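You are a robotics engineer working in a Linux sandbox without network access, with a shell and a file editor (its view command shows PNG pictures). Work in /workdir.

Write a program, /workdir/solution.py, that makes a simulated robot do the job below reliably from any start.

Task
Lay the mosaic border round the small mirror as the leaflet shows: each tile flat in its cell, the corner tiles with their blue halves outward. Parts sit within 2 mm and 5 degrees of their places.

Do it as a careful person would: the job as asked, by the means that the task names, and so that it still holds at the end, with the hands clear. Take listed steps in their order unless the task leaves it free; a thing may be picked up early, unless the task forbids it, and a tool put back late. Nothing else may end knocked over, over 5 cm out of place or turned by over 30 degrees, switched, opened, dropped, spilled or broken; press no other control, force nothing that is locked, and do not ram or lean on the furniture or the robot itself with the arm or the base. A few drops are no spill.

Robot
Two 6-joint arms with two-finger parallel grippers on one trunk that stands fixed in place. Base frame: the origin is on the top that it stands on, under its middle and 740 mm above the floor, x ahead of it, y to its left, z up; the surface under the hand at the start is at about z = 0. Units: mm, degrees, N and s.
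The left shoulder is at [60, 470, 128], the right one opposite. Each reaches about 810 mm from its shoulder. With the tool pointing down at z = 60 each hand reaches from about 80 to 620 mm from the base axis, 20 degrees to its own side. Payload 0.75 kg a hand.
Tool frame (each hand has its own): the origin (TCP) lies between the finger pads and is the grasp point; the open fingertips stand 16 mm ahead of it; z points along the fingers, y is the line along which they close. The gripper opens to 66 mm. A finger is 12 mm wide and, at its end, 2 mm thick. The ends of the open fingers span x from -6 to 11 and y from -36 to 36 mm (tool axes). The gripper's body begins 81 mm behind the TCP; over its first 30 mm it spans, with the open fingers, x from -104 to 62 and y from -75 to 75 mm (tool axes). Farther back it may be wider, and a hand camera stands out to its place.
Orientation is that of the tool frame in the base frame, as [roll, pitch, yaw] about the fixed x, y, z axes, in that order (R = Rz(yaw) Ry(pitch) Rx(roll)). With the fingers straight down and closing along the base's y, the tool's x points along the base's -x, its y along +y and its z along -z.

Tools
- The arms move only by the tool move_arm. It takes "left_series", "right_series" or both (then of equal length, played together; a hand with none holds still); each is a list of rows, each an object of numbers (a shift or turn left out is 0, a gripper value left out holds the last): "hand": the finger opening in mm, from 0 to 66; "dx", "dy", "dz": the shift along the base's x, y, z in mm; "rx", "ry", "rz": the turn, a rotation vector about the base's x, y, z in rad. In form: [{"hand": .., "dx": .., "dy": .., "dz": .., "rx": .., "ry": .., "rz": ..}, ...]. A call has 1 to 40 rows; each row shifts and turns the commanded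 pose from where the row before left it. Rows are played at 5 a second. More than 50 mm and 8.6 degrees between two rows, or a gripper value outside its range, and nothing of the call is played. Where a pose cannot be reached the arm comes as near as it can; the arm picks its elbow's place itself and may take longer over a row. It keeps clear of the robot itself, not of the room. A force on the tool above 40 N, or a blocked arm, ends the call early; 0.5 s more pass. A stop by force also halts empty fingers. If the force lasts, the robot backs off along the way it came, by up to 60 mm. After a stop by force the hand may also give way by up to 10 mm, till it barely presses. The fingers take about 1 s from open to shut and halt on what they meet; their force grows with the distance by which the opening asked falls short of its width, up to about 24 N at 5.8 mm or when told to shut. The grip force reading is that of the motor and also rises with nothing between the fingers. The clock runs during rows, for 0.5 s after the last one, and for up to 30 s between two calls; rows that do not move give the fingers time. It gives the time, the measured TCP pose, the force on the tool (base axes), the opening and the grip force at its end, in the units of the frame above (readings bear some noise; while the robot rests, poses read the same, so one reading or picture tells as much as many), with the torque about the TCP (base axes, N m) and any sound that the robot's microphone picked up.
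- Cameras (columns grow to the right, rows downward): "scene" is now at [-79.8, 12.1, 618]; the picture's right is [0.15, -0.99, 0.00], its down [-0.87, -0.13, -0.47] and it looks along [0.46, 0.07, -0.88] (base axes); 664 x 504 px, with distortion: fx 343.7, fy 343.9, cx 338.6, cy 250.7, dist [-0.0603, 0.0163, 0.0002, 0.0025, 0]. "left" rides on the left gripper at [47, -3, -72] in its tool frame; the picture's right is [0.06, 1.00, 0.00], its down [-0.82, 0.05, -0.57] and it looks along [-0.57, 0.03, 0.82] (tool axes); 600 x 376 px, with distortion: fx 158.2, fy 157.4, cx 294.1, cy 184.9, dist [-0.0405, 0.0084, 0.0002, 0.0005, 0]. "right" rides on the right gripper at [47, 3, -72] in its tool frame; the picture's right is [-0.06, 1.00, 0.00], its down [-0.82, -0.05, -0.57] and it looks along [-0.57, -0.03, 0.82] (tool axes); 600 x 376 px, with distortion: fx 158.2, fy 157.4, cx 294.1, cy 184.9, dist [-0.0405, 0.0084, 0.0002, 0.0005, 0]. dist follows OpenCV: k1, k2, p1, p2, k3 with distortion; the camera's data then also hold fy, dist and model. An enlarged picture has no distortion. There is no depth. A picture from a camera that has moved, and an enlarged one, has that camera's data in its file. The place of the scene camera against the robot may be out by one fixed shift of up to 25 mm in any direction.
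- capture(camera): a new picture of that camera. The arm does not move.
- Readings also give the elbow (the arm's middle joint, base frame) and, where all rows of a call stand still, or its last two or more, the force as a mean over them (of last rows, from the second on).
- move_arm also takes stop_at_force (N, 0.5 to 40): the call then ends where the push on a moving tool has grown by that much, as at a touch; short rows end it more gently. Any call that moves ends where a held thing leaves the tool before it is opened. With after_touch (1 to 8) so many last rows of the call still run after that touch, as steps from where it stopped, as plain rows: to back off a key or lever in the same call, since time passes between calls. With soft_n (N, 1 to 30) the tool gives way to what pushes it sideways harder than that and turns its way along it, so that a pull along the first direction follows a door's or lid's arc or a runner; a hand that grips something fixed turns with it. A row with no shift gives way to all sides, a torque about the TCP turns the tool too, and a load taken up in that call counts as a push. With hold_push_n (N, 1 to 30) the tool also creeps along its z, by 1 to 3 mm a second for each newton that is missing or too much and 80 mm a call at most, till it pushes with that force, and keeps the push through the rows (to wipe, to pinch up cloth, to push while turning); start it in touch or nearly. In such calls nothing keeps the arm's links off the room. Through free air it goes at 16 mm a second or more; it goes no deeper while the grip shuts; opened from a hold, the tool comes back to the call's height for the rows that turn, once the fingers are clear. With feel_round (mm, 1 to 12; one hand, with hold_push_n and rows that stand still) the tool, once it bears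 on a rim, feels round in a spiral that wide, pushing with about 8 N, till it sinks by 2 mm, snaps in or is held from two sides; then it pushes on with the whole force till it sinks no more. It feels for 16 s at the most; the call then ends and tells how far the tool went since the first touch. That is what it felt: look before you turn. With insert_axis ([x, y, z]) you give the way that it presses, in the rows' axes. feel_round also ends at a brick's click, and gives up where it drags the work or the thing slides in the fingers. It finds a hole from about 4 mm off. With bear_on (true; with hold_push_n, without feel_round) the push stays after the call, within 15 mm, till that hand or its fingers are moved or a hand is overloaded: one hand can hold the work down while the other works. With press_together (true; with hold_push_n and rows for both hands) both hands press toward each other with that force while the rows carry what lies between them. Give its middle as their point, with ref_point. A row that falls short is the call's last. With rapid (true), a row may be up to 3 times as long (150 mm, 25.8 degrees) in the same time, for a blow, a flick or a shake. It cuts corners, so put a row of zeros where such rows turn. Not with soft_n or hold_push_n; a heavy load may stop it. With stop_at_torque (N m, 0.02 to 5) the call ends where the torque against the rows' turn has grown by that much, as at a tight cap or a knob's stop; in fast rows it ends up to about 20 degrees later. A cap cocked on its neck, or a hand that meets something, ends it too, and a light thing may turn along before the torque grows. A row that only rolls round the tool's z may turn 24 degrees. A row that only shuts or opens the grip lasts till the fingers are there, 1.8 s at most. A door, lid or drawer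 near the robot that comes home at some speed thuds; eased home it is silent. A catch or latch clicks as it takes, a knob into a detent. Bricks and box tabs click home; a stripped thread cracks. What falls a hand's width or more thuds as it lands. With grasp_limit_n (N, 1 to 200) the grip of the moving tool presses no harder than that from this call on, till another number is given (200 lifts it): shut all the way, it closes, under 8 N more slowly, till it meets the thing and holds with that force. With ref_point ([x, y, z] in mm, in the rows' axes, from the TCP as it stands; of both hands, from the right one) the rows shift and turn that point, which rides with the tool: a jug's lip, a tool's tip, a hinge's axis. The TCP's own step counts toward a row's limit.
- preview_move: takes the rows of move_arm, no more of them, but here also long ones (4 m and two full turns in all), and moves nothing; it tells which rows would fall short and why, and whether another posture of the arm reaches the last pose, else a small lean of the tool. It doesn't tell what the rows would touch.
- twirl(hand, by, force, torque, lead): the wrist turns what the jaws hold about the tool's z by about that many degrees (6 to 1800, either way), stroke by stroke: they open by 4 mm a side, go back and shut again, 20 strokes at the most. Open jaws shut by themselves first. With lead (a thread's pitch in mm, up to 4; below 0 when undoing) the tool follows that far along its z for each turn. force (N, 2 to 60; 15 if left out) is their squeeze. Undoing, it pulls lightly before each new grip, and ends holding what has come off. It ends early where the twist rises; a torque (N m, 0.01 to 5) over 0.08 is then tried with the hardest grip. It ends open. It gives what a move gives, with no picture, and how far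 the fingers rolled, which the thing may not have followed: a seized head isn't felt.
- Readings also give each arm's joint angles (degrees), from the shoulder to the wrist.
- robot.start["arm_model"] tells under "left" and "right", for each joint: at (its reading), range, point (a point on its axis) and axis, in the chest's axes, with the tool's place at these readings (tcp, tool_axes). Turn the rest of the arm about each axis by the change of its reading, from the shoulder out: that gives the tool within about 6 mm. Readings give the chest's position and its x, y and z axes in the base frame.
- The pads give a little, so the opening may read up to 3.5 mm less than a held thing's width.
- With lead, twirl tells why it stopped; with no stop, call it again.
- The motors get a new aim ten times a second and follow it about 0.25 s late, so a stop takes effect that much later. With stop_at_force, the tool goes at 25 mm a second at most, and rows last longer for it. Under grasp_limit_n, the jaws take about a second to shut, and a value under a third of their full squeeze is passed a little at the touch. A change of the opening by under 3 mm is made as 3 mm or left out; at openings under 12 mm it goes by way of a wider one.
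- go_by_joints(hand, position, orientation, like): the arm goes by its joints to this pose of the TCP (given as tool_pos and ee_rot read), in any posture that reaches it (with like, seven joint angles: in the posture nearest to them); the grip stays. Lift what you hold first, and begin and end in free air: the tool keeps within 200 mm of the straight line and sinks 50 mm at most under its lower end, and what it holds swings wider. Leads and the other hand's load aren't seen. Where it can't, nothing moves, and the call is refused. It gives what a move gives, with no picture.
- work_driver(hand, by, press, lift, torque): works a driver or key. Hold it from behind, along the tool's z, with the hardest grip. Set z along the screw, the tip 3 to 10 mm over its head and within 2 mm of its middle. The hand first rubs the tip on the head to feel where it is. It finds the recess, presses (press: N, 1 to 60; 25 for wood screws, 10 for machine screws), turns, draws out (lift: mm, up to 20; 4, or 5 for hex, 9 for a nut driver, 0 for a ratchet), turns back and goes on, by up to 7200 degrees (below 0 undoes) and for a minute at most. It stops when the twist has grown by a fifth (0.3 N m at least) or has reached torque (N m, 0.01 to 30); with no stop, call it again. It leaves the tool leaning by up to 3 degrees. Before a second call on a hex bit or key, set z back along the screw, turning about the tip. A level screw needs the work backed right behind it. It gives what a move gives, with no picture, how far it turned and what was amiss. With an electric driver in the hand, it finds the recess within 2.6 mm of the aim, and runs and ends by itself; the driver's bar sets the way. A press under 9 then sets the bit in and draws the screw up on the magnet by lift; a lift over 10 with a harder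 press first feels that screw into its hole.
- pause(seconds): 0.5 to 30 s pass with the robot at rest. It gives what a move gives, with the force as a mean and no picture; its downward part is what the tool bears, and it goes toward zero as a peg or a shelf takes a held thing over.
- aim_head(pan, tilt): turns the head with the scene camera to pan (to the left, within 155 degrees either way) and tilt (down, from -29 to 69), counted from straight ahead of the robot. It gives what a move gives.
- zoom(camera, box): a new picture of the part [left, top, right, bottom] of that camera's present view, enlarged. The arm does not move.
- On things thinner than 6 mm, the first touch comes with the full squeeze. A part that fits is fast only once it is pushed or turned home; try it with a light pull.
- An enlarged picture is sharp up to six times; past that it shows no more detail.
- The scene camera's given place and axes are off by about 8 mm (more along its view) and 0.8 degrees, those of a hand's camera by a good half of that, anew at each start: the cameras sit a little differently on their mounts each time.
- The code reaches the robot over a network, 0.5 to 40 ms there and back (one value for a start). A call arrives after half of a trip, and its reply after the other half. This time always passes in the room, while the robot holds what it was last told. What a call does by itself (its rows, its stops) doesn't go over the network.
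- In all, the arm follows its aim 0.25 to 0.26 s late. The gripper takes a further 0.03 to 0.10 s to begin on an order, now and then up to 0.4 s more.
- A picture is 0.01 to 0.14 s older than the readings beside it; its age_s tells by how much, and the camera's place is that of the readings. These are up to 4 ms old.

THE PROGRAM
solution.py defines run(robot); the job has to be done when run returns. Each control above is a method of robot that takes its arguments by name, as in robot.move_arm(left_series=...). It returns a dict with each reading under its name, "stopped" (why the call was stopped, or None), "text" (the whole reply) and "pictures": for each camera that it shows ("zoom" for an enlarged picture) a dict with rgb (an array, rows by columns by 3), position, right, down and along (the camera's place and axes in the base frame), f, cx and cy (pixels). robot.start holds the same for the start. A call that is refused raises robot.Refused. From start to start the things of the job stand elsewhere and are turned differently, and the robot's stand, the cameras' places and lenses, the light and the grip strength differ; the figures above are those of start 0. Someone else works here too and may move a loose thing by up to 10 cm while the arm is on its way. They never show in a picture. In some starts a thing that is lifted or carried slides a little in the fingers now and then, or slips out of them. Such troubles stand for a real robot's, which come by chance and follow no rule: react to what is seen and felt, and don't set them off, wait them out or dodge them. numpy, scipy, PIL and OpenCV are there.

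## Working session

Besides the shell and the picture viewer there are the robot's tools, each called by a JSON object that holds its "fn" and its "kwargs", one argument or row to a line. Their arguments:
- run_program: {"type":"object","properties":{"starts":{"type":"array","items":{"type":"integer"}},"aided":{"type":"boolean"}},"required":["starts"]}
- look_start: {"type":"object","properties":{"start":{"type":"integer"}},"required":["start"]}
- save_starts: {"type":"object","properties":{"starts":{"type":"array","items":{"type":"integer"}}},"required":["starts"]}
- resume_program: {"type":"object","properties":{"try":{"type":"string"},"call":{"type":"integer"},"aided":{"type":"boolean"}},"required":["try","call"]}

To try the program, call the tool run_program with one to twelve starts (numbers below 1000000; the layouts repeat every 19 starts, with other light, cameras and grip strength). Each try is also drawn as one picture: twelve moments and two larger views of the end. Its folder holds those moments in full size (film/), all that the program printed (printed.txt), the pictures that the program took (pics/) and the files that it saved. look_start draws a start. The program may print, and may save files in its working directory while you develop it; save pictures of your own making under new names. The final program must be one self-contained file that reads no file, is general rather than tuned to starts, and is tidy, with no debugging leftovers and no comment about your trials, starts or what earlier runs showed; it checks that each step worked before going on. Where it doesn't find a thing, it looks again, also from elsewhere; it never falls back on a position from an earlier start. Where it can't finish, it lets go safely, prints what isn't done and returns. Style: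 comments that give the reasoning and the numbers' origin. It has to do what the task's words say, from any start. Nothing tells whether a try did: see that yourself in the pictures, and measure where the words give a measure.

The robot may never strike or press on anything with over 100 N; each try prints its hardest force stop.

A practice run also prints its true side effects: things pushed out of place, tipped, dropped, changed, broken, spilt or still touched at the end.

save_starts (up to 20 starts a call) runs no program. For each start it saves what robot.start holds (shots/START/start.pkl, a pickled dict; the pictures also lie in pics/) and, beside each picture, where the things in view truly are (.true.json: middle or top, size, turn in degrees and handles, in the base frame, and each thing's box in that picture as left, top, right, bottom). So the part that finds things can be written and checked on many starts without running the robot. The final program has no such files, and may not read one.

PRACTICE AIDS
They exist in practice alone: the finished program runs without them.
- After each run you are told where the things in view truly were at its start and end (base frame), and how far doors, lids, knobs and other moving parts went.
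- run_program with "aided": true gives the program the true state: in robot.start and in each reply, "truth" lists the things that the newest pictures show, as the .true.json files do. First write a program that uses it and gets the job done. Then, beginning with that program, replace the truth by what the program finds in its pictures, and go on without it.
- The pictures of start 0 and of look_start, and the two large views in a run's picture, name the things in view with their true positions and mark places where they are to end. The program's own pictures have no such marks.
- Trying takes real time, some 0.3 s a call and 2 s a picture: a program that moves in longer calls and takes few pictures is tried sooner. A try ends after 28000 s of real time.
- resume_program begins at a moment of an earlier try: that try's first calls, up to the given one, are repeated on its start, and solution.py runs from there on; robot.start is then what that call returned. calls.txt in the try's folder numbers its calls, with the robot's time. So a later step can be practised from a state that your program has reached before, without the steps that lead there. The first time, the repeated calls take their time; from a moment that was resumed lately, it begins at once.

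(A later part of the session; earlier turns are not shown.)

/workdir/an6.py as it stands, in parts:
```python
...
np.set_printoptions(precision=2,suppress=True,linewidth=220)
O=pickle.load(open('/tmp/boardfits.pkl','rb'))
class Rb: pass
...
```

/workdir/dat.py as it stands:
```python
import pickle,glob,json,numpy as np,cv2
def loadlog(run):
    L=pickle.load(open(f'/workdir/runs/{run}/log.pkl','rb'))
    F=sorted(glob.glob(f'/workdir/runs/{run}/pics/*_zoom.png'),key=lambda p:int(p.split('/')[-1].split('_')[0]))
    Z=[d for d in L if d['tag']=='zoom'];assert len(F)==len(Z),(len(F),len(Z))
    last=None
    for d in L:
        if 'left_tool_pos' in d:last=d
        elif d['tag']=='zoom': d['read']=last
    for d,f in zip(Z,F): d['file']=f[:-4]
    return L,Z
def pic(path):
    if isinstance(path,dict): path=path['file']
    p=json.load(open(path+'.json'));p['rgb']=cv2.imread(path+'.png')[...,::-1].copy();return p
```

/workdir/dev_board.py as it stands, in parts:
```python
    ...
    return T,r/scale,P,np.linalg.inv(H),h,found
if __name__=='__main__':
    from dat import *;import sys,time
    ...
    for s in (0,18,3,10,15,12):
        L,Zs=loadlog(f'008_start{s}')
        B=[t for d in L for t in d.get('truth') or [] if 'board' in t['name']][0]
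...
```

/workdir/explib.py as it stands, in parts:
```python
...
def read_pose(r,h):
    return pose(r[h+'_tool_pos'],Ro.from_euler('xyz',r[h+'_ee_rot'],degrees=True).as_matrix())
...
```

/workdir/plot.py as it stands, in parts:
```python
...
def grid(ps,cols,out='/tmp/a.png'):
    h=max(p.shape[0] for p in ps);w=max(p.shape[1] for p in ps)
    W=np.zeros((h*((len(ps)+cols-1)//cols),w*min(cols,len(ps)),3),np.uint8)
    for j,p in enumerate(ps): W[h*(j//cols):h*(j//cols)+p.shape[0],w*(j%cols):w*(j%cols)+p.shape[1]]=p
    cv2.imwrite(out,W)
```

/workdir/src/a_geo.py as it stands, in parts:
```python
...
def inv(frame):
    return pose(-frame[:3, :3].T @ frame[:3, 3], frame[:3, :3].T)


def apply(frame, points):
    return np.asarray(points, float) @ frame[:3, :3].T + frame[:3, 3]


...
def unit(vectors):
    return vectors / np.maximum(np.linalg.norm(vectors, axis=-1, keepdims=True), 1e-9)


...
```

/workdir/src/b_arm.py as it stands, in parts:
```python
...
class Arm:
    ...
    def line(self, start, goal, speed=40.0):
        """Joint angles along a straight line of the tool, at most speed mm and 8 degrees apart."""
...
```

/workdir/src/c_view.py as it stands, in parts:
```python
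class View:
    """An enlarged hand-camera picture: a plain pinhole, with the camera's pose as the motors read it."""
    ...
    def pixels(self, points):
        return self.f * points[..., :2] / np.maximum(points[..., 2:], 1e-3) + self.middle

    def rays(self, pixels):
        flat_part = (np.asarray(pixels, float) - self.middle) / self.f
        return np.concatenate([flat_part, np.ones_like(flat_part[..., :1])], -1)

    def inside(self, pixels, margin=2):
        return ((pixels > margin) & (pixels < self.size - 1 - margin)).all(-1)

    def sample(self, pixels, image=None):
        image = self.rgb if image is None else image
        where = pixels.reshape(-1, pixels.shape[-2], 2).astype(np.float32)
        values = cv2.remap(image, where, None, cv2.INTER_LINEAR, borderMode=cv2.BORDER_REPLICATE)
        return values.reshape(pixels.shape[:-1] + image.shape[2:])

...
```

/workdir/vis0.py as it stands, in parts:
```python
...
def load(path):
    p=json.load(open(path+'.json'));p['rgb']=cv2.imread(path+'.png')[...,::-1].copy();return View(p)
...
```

View /tmp/a.png

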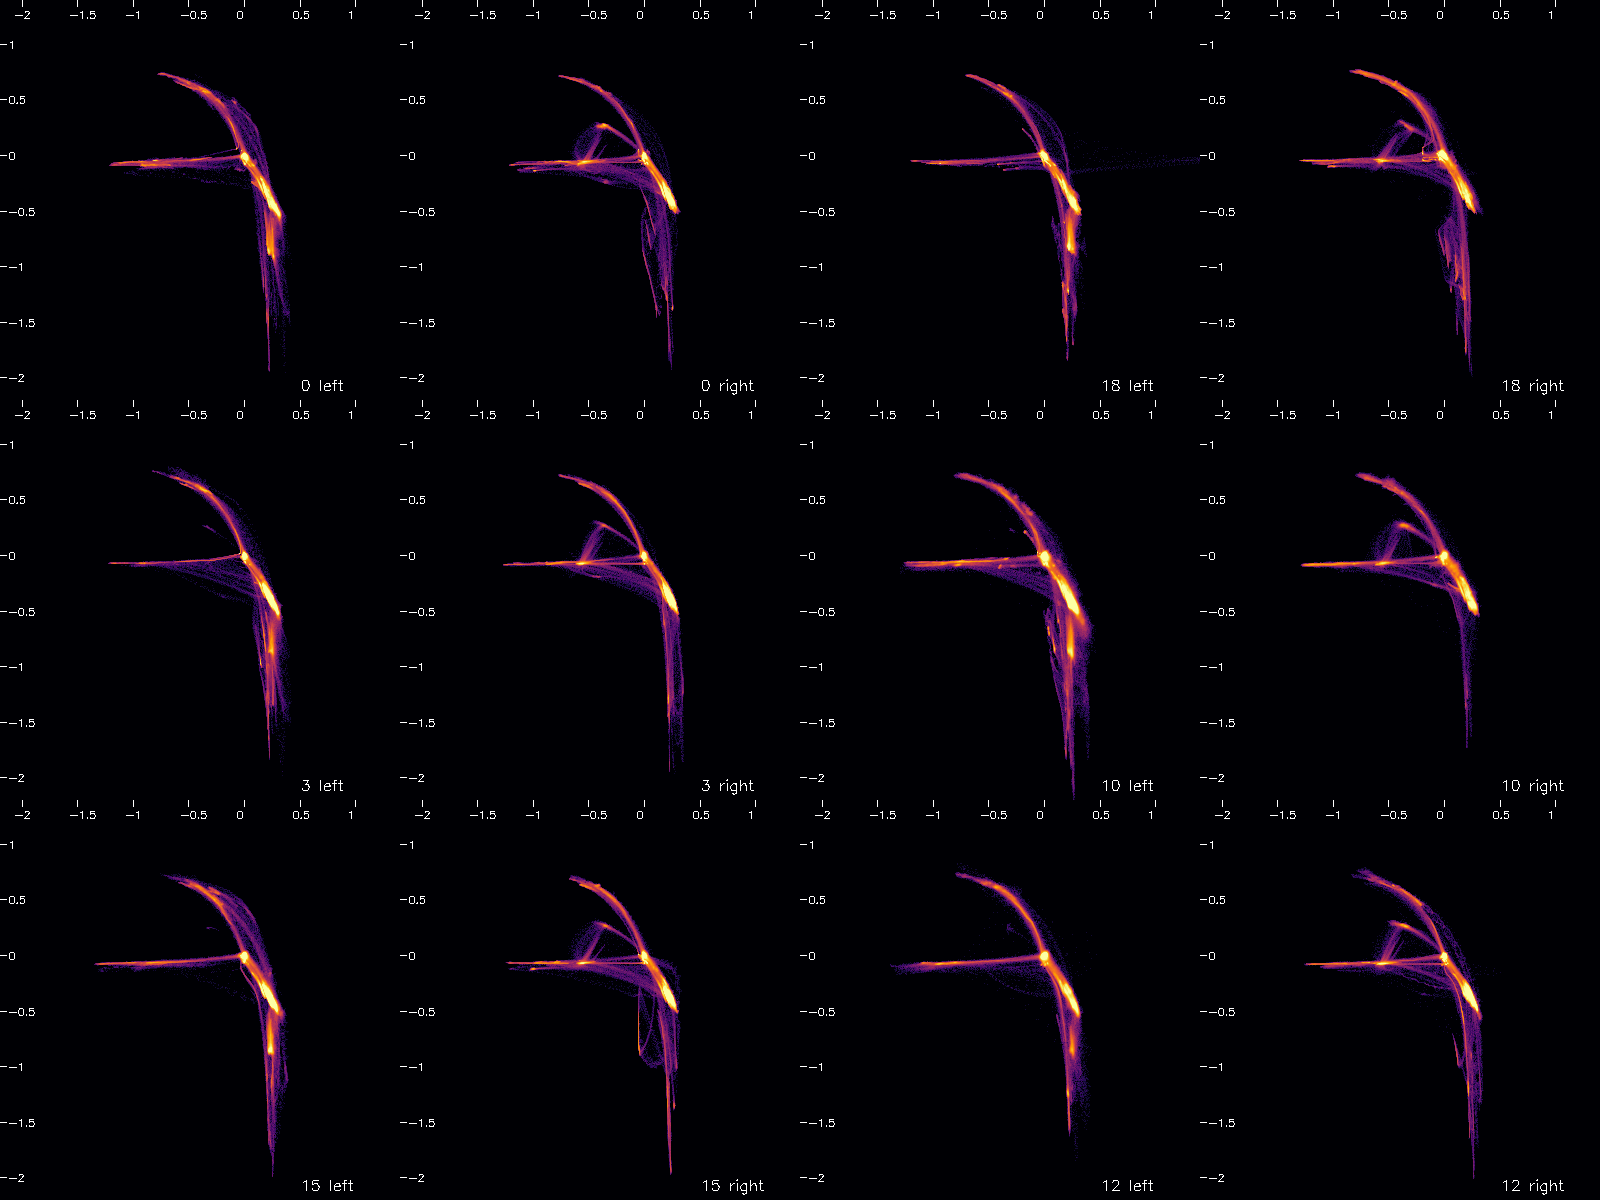

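```bash
cd /workdir; cat > an8.py <<'E'
from dev_board import *
from dat import *
np.set_printoptions(precision=1,suppress=True,linewidth=220)
L,Zs=loadlog('008_start0')
D=[d for d in Zs if d['kind']=='survey' and d['box'][0]==0]
V=[View(pic(d)) for d in D]
def tri(obs):
    A=np.zeros((3,3));b=np.zeros(3)
    for k,p in obs:
        v=V[k];r=unit(v.read_pose[:3,:3]@v.rays(p));P=np.eye(3)-np.outer(r,r);A+=P;b+=P@v.read_pose[:3,3]
    return np.linalg.solve(A,b)
print('bottom right-arm side',tri([(3,(282,158)),(4,(282,202)),(5,(234,198))]))
print('top',tri([(3,(266,317)),(4,(273,333)),(5,(207,333))]))
print('bottom left',tri([(0,(260,167)),(1,(275,202)),(2,(320,198))]))
print('top left',tri([(0,(242,313)),(1,(264,321)),(2,(320,318))]))
E
python3 an8.py; cat shots/0/pics/*scene.true.json | head -c 1500; cat runs/008_start0/printed.txt; ls shots/0 shots/0/pics
```

```text
bottom right-arm side [ 490.2 -260.    -4.8]
top [ 660.4 -283.6  257.3]
bottom left [517.  145.7 -16.7]
top left [688.1 143.9 235.6]
{"time_s": 0.0, "things": [{"name": "small mirror board", "centre": [290.0, 13.0, 17.0], "size": [198.0, 167.0, 15.0], "yaw": -2.0, "tilt": 0, "foot_top_z": [10.0, 25.0], "box": [312, 183, 408, 280]}, {"name": "two-colour corner tile", "centre": [210.0, 333.0, 13.0], "size": [28.0, 28.0, 11.0], "yaw": -26.0, "tilt": 44, "foot_top_z": [0.0, 27.0], "box": [190, 232, 208, 251]}, {"name": "two-colour corner tile", "centre": [405.0, -213.0, 16.0], "size": [28.0, 28.0, 11.0], "yaw": -91.0, "tilt": 0, "foot_top_z": [10.0, 21.0], "box": [466, 191, 481, 206]}, {"name": "two-colour corner tile", "centre": [447.0, -58.0, 16.0], "size": [28.0, 28.0, 11.0], "yaw": -11.0, "tilt": 0, "foot_top_z": [10.0, 21.0], "box": [395, 166, 411, 182]}, {"name": "two-colour corner tile", "centre": [388.0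, 337.0, 14.0], "size": [28.0, 28.0, 11.0], "yaw": 45.0, "tilt": 29, "foot_top_z": [0.0, 29.0], "box": [217, 165, 232, 181]}, {"name": "teal mosaic tile", "centre": [422.0, 227.0, 16.0], "size": [28.0, 28.0, 11.0], "yaw": -138.0, "tilt": 0, "foot_top_z": [10.0, 21.0], "box": [267, 159, 284, 174]}, {"name": "yellow mosaic tile", "centre": [235.0, 216.0, 16.0], "size": [28.0, 28.0, 11.0], "yaw": 108.0, "tilt": 0, "foot_top_z": [10.0, 21.0], "box": [251, 230, 266, 245]}, {"name": "blue mosaic tile", "centre": [441.0, -157.0, 16.0], "size": [28.0, 28.0, 11.0], "yaw": -62.0, "tilt": 0, "foot_top_z": [10.0, 21.0], "box": [439, 174, 456, 190]}, {"name": "teal mosaic tile", "centre": [206.0, -204.0, 12.0], "sizeskip [210.0, 333.0, 13.0]
shots/0:
pics
start.pkl

shots/0/pics:
000_left.json
000_left.png
000_left.true.json
000_right.json
000_right.png
000_right.true.json
000_scene.json
000_scene.png
000_scene.true.json
```

View /workdir/runs/008_start12/film.png

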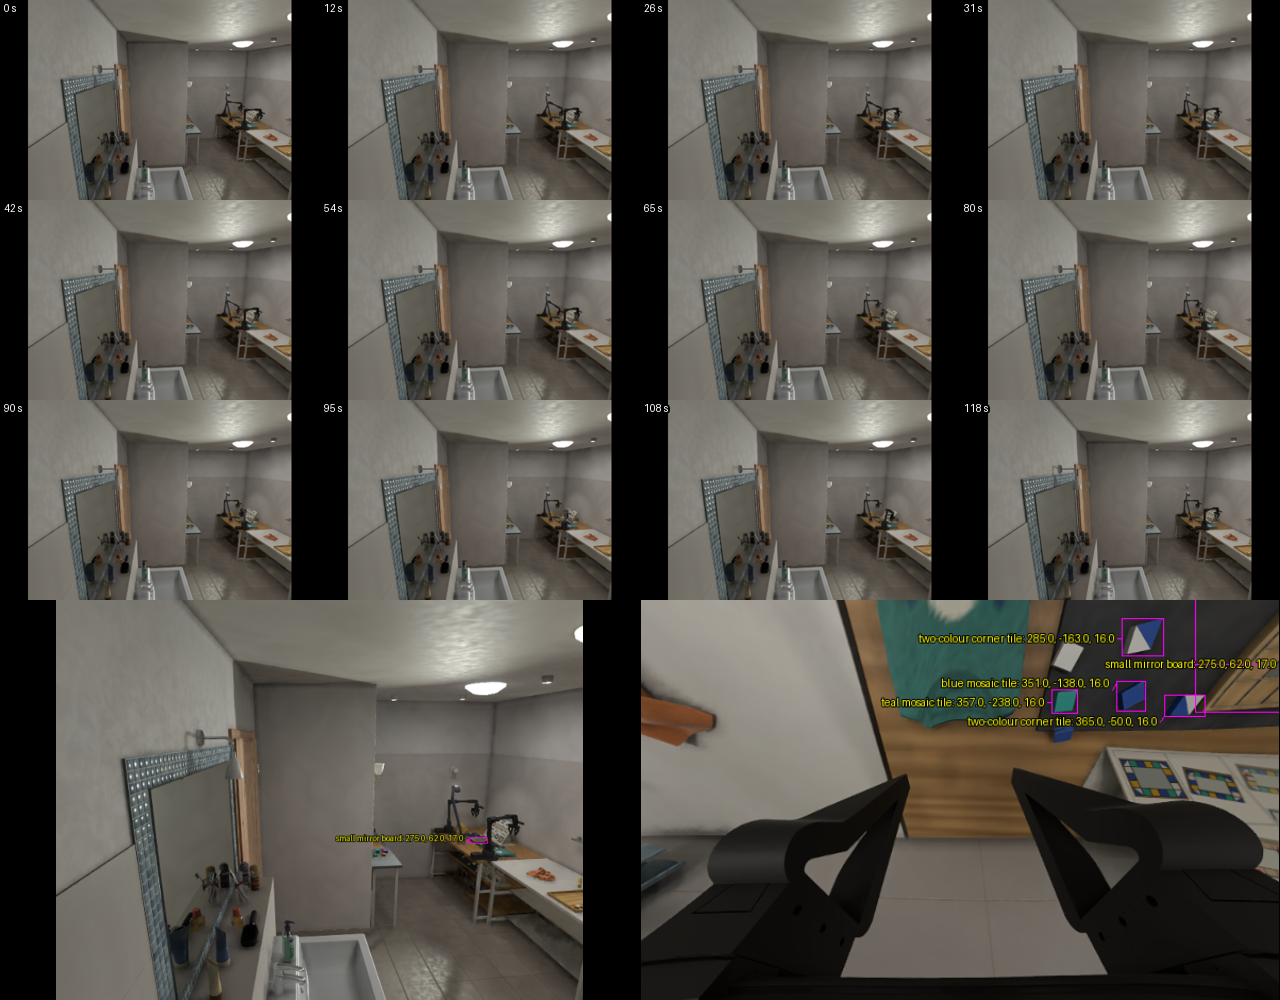

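```bash
cd /workdir
cat > an9.py <<'E'
from dev_board import *
from dat import *
from plot import grid
G={}
def gain_of(Zs,h):
    D=[d for d in Zs if d['hand']==h and d['kind']=='survey' and d['box'][0]==130];px=[]
    for d in D:
        v=View(pic(d));g=np.stack(np.meshgrid(np.arange(250,420,3.),np.arange(-220,220,3.)),-1);g=np.dstack([g,np.full(g.shape[:2],10)])
        p=v.pixels(apply(inv(v.read_pose),g));ok=v.inside(p)&(p[...,1]<260);px.append(v.sample(p)[ok])
    px=np.concatenate(px);m=px.max(1);sel=(m<np.percentile(m,55))&(m>np.percentile(m,10))
    return 60/np.median(px[sel],0)
if __name__=='__main__':
  ims=[]
  for s in (0,18,3,10,15,12):
    L,Zs=loadlog(f'008_start{s}')
    for h in('left','right'):
        g=gain_of(Zs,h)
        for d in Zs:
            if d['hand']==h and d['kind']=='tile' and d['box'][0]==190 and ('white' in d['tile']['name'] or 'corner' in d['tile']['name'] or d['tile']['tilt']>5 or d['tile']['centre'][2]<8):
                im=(pic(d)['rgb']*g).clip(0,255).astype(np.uint8)[195:375,190:410,::-1].copy()
                cv2.putText(im,f"{s}{h[0]} {d['n']} t{d['tile']['tilt']}",(2,12),0,.45,(0,255,255));ims.append(im)
  grid(ims,9);print(len(ims))
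E
python3 an9.py
```

```text
40
```

View /tmp/a.png

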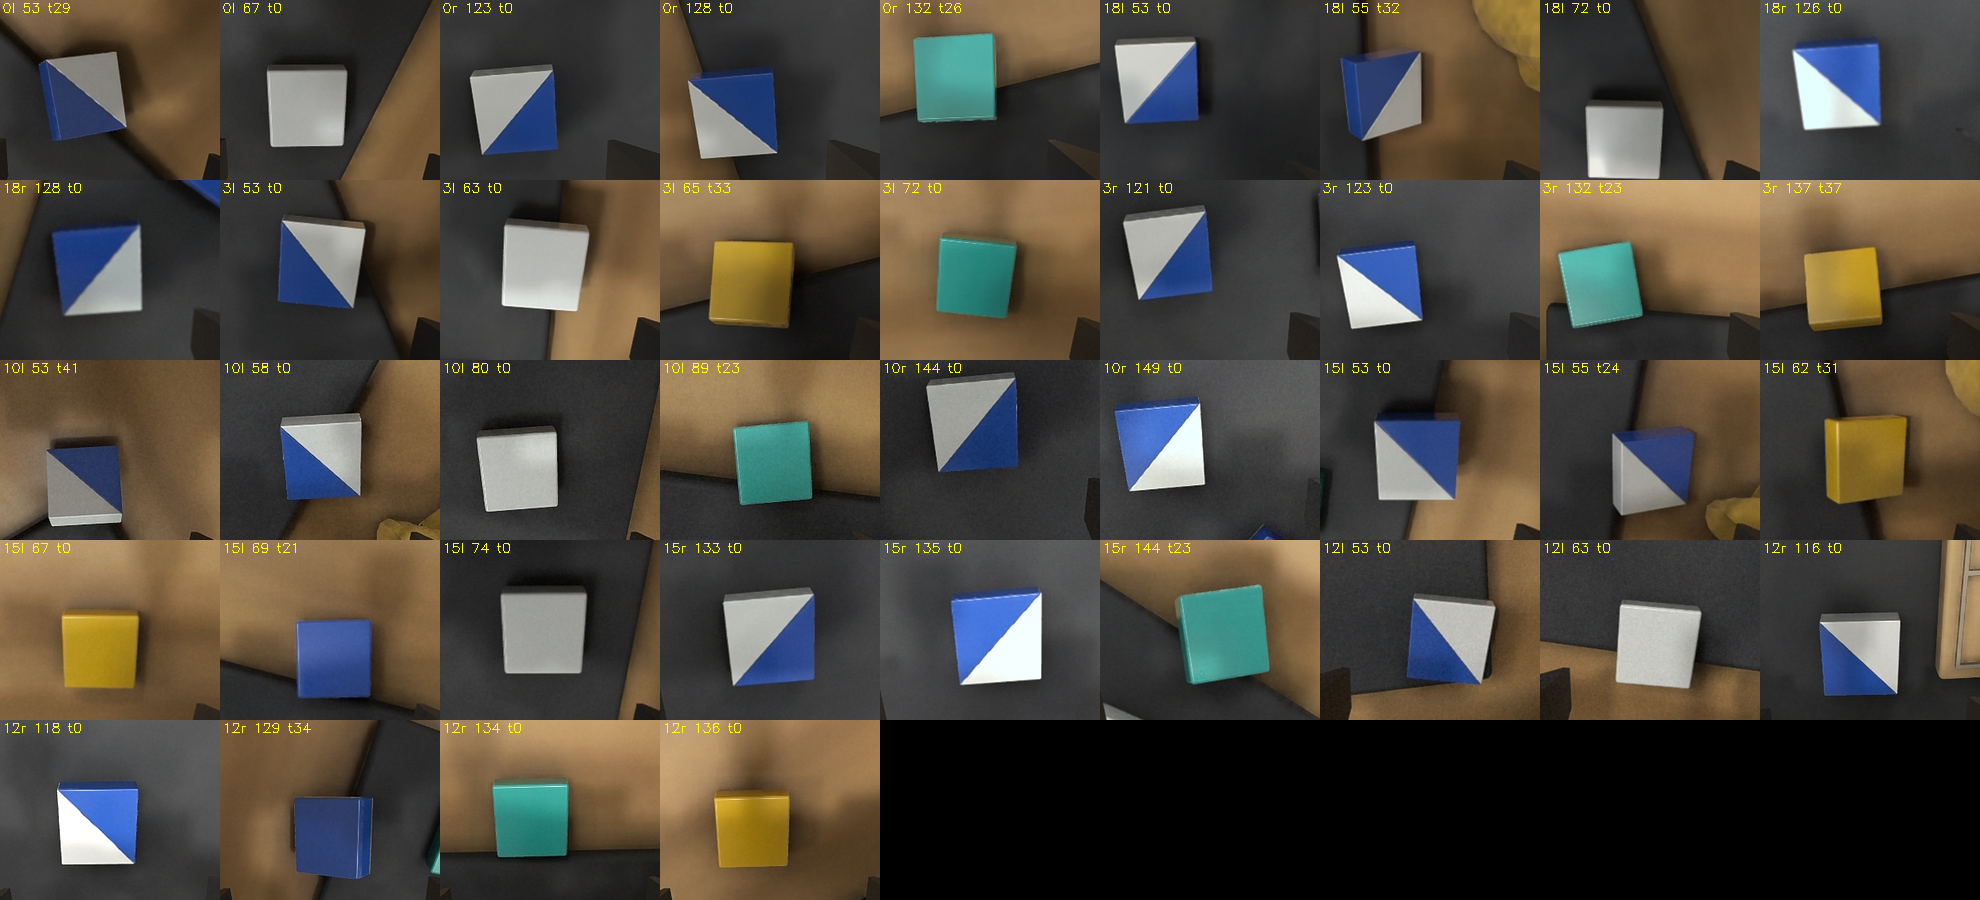

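```bash
cd /workdir; cat > /tmp/v2.py <<'E'
import sys; sys.path.insert(0,'/workdir')
from dat import *; from plot import grid
ims=[]
for s in (0,18,12):
    L,Z=loadlog(f'008_start{s}')
    for d in [d for d in Z if d['kind']=='finger'][1:3]+[d for d in Z if d['kind']=='finger'][5:6]:
        p=pic(d);im=(255*(p['rgb']/255.)**.6).astype(np.uint8)[...,::-1].copy();cv2.putText(im,f"{s} {d['hand']} {d['opening']} f{p['f']:.1f}",(5,20),0,.6,(0,255,255));ims.append(im)
grid(ims,3)
print({k:v for k,v in p.items() if k!='rgb'})
print([(d['opening'],d['box']) for d in Z if d['kind']=='finger'])
E
python3 /tmp/v2.py
```

```text
{'position': [222.0, 1.3, 183.6], 'right': [0.0586, 0.9983, 0.0038], 'down': [0.8194, -0.0502, 0.571], 'along': [0.5702, -0.0305, -0.8209], 'f': 582.3, 'cx': 296.9, 'cy': 282.5, 'age_s': 0.042}
[(66.0, [215, 110, 375, 210]), (45.1, [215, 110, 375, 210]), (20.1, [215, 110, 375, 210]), (0.0, [215, 110, 375, 210]), (66.0, [215, 110, 375, 210]), (45.1, [215, 110, 375, 210]), (20.1, [215, 110, 375, 210]), (0.0, [215, 110, 375, 210])]
```

View /tmp/a.png

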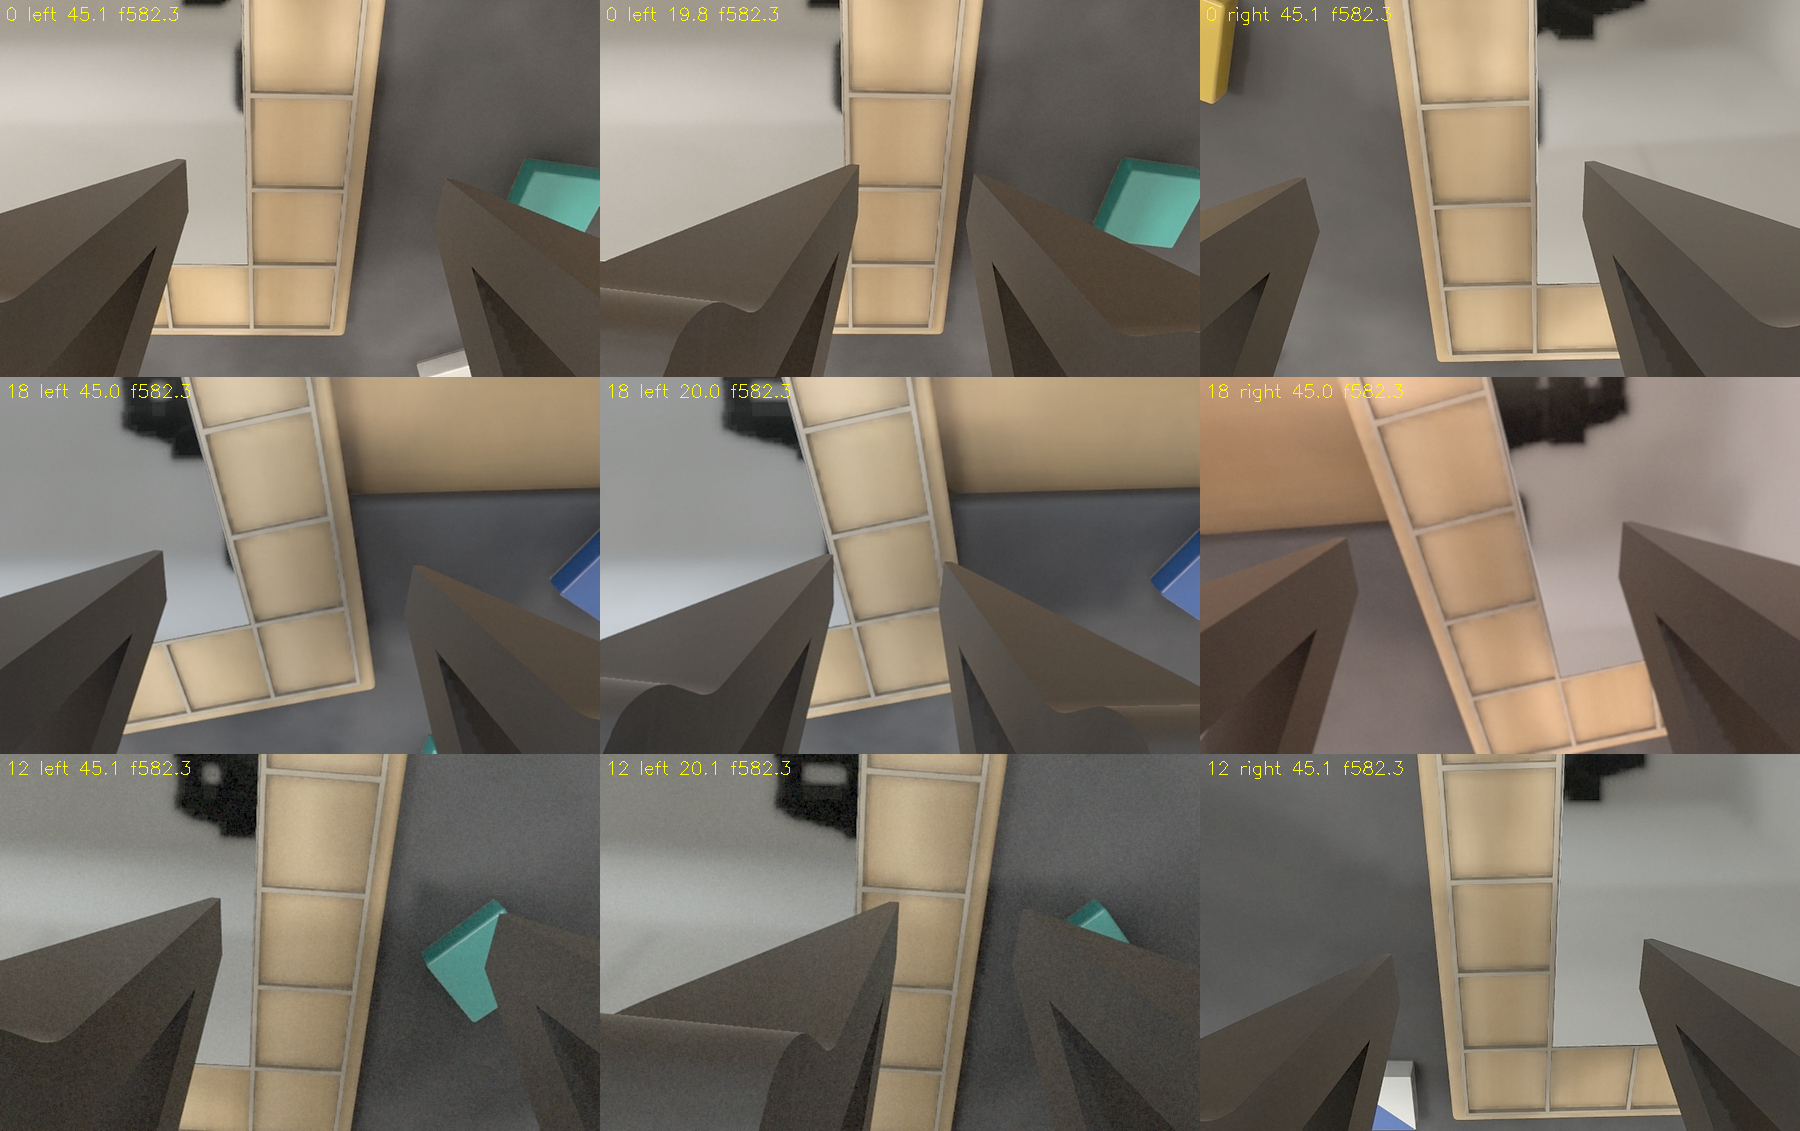

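```bash
cd /workdir; python3 an6.py 2>&1 | grep ' 1 rms'; cat > an10.py <<'E'
from dev_board import *
from dat import *
from plot import *
from an9 import gain_of
np.set_printoptions(precision=2,suppress=True,linewidth=220)
O=[o for o in pickle.load(open('/tmp/boardfits.pkl','rb')) if o['d']['box'][0]==150]
rows={}
for name,(hx,hy) in dict(outline=(99,83.5),mirror=(62,46.5),rib=(93,77.5)).items():
    P=[];N=[]
    for n,h,l in((X,hx,hy),(-X,hx,hy),(Y,hy,hx),(-Y,hy,hx)):
        for s in np.arange(-l+6,l-5,4.):P.append(n*h+np.cross(Z,n)*s);N.append(n)
    P=np.array(P);N=np.array(N);t=np.arange(-8,8.01,.1);R=[]
    for o in O:
        v=View(pic(o['d']));T=o['T'];cam=inv(T)[:3,3]
        px=v.pixels(apply(T,P[:,None]+t[None,:,None]*N[:,None]));ok=v.inside(px).all(1)&(px[:,80,1]<270)&(np.linalg.norm(P-cam,axis=1)<200)
        c=v.sample(px);slope=((P-cam)*N).sum(1)/cam[2]
        for k in np.nonzero(ok)[0]:
            ref=c[k,45] if name!='mirror' else c[k,120]
            R.append((slope[k],c[k]/ref.mean()*150))
    R.sort(key=lambda r:r[0]);S=np.array([r[0] for r in R]);C=np.array([r[1] for r in R])
    im=np.zeros((120,len(t),3))
    for j,s in enumerate(np.linspace(-.6,1.2,120)):
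        m=abs(S-s)<0.03
        if m.any():im[j]=np.median(C[m],0)
    im=cv2.resize(im.clip(0,255).astype(np.uint8)[...,::-1],None,fx=4,fy=5,interpolation=cv2.INTER_NEAREST)
    for k in range(-8,9):cv2.line(im,(int((k+8)*40+2),0),(int((k+8)*40+2),600 if k==0 else 8),(0,0,255))
    for s in np.arange(-.6,1.2,.2):cv2.putText(im,'%.1f'%s,(0,int((s+.6)/1.8*600)+4),0,.4,(0,255,0))
    rows[name]=im
grid(list(rows.values()),3)
E
python3 an10.py
```

```text
0 left 1 rms [0.57 0.32 0.32 0.1  0.13 0.07] dq [ 1.54  0.85 -0.55 -4.34  0.16 -0.63] cam [-2.48 -0.08 -6.14 -0.34 -0.28 -0.14] [-0.39  0.02] 
0 right 1 rms [0.37 0.27 0.31 0.06 0.13 0.08] dq [ 0.19  0.92 -0.84 -1.6   0.64  1.94] cam [8.06 0.74 0.17 0.14 0.06 0.05] [-0.37  0.78] 
3 left 1 rms [0.45 0.42 0.28 0.1  0.1  0.07] dq [-0.34 -1.    0.    1.68 -0.54  0.49] cam [1.56 2.21 6.37 0.19 0.07 0.01] [0.4  0.41] 
3 right 1 rms [0.45 0.52 0.54 0.06 0.09 0.07] dq [-1.31 -1.86  0.42  4.24  0.55  0.76] cam [ 2.79 -2.02  6.51  0.46  0.13  0.1 ] [ 0.46 -0.39] 
15 left 1 rms [0.39 0.29 0.14 0.07 0.09 0.06] dq [-0.38 -1.56  0.57  2.08 -1.35 -4.65] cam [ 1.64 -3.27  1.66  0.18  0.04  0.24] [0.68 0.31] 
15 right 1 rms [0.21 0.17 0.21 0.06 0.09 0.03] dq [-0.78  0.95 -1.    0.61  1.44  0.64] cam [-5.17 -0.43  9.35 -0.26 -0.27 -0.1 ] [-0.64  0.9 ] 
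12 left 1 rms [0.4  0.29 0.32 0.08 0.1  0.07] dq [-1.84 -0.26 -0.48  3.53  1.68 -1.34] cam [-9.74  2.4   2.32 -0.06  0.1   0.24] [0.06 0.5 ] 
12 right 1 rms [0.16 0.23 0.23 0.09 0.08 0.07] dq [ 0.98 -0.46 -0.82 -1.81 -0.56 -0.96] cam [-3.71 -3.32 -6.06  0.6  -0.02 -0.02] [0.19 0.77] 
10 left 1 rms [0.34 0.3  0.24 0.12 0.11 0.05] dq [ 2.    0.1  -0.02 -3.95 -2.12 -3.99] cam [ -0.3   -3.48 -10.34  -0.2    0.01   0.21] [0.11 0.31] 
10 right 1 rms [0.29 0.25 0.15 0.06 0.04 0.03] dq [ 0.91 -1.51  0.77  0.6  -3.05  1.17] cam [-0.42  3.18  4.86  0.27 -0.02  0.05] [0.81 0.16] 
```

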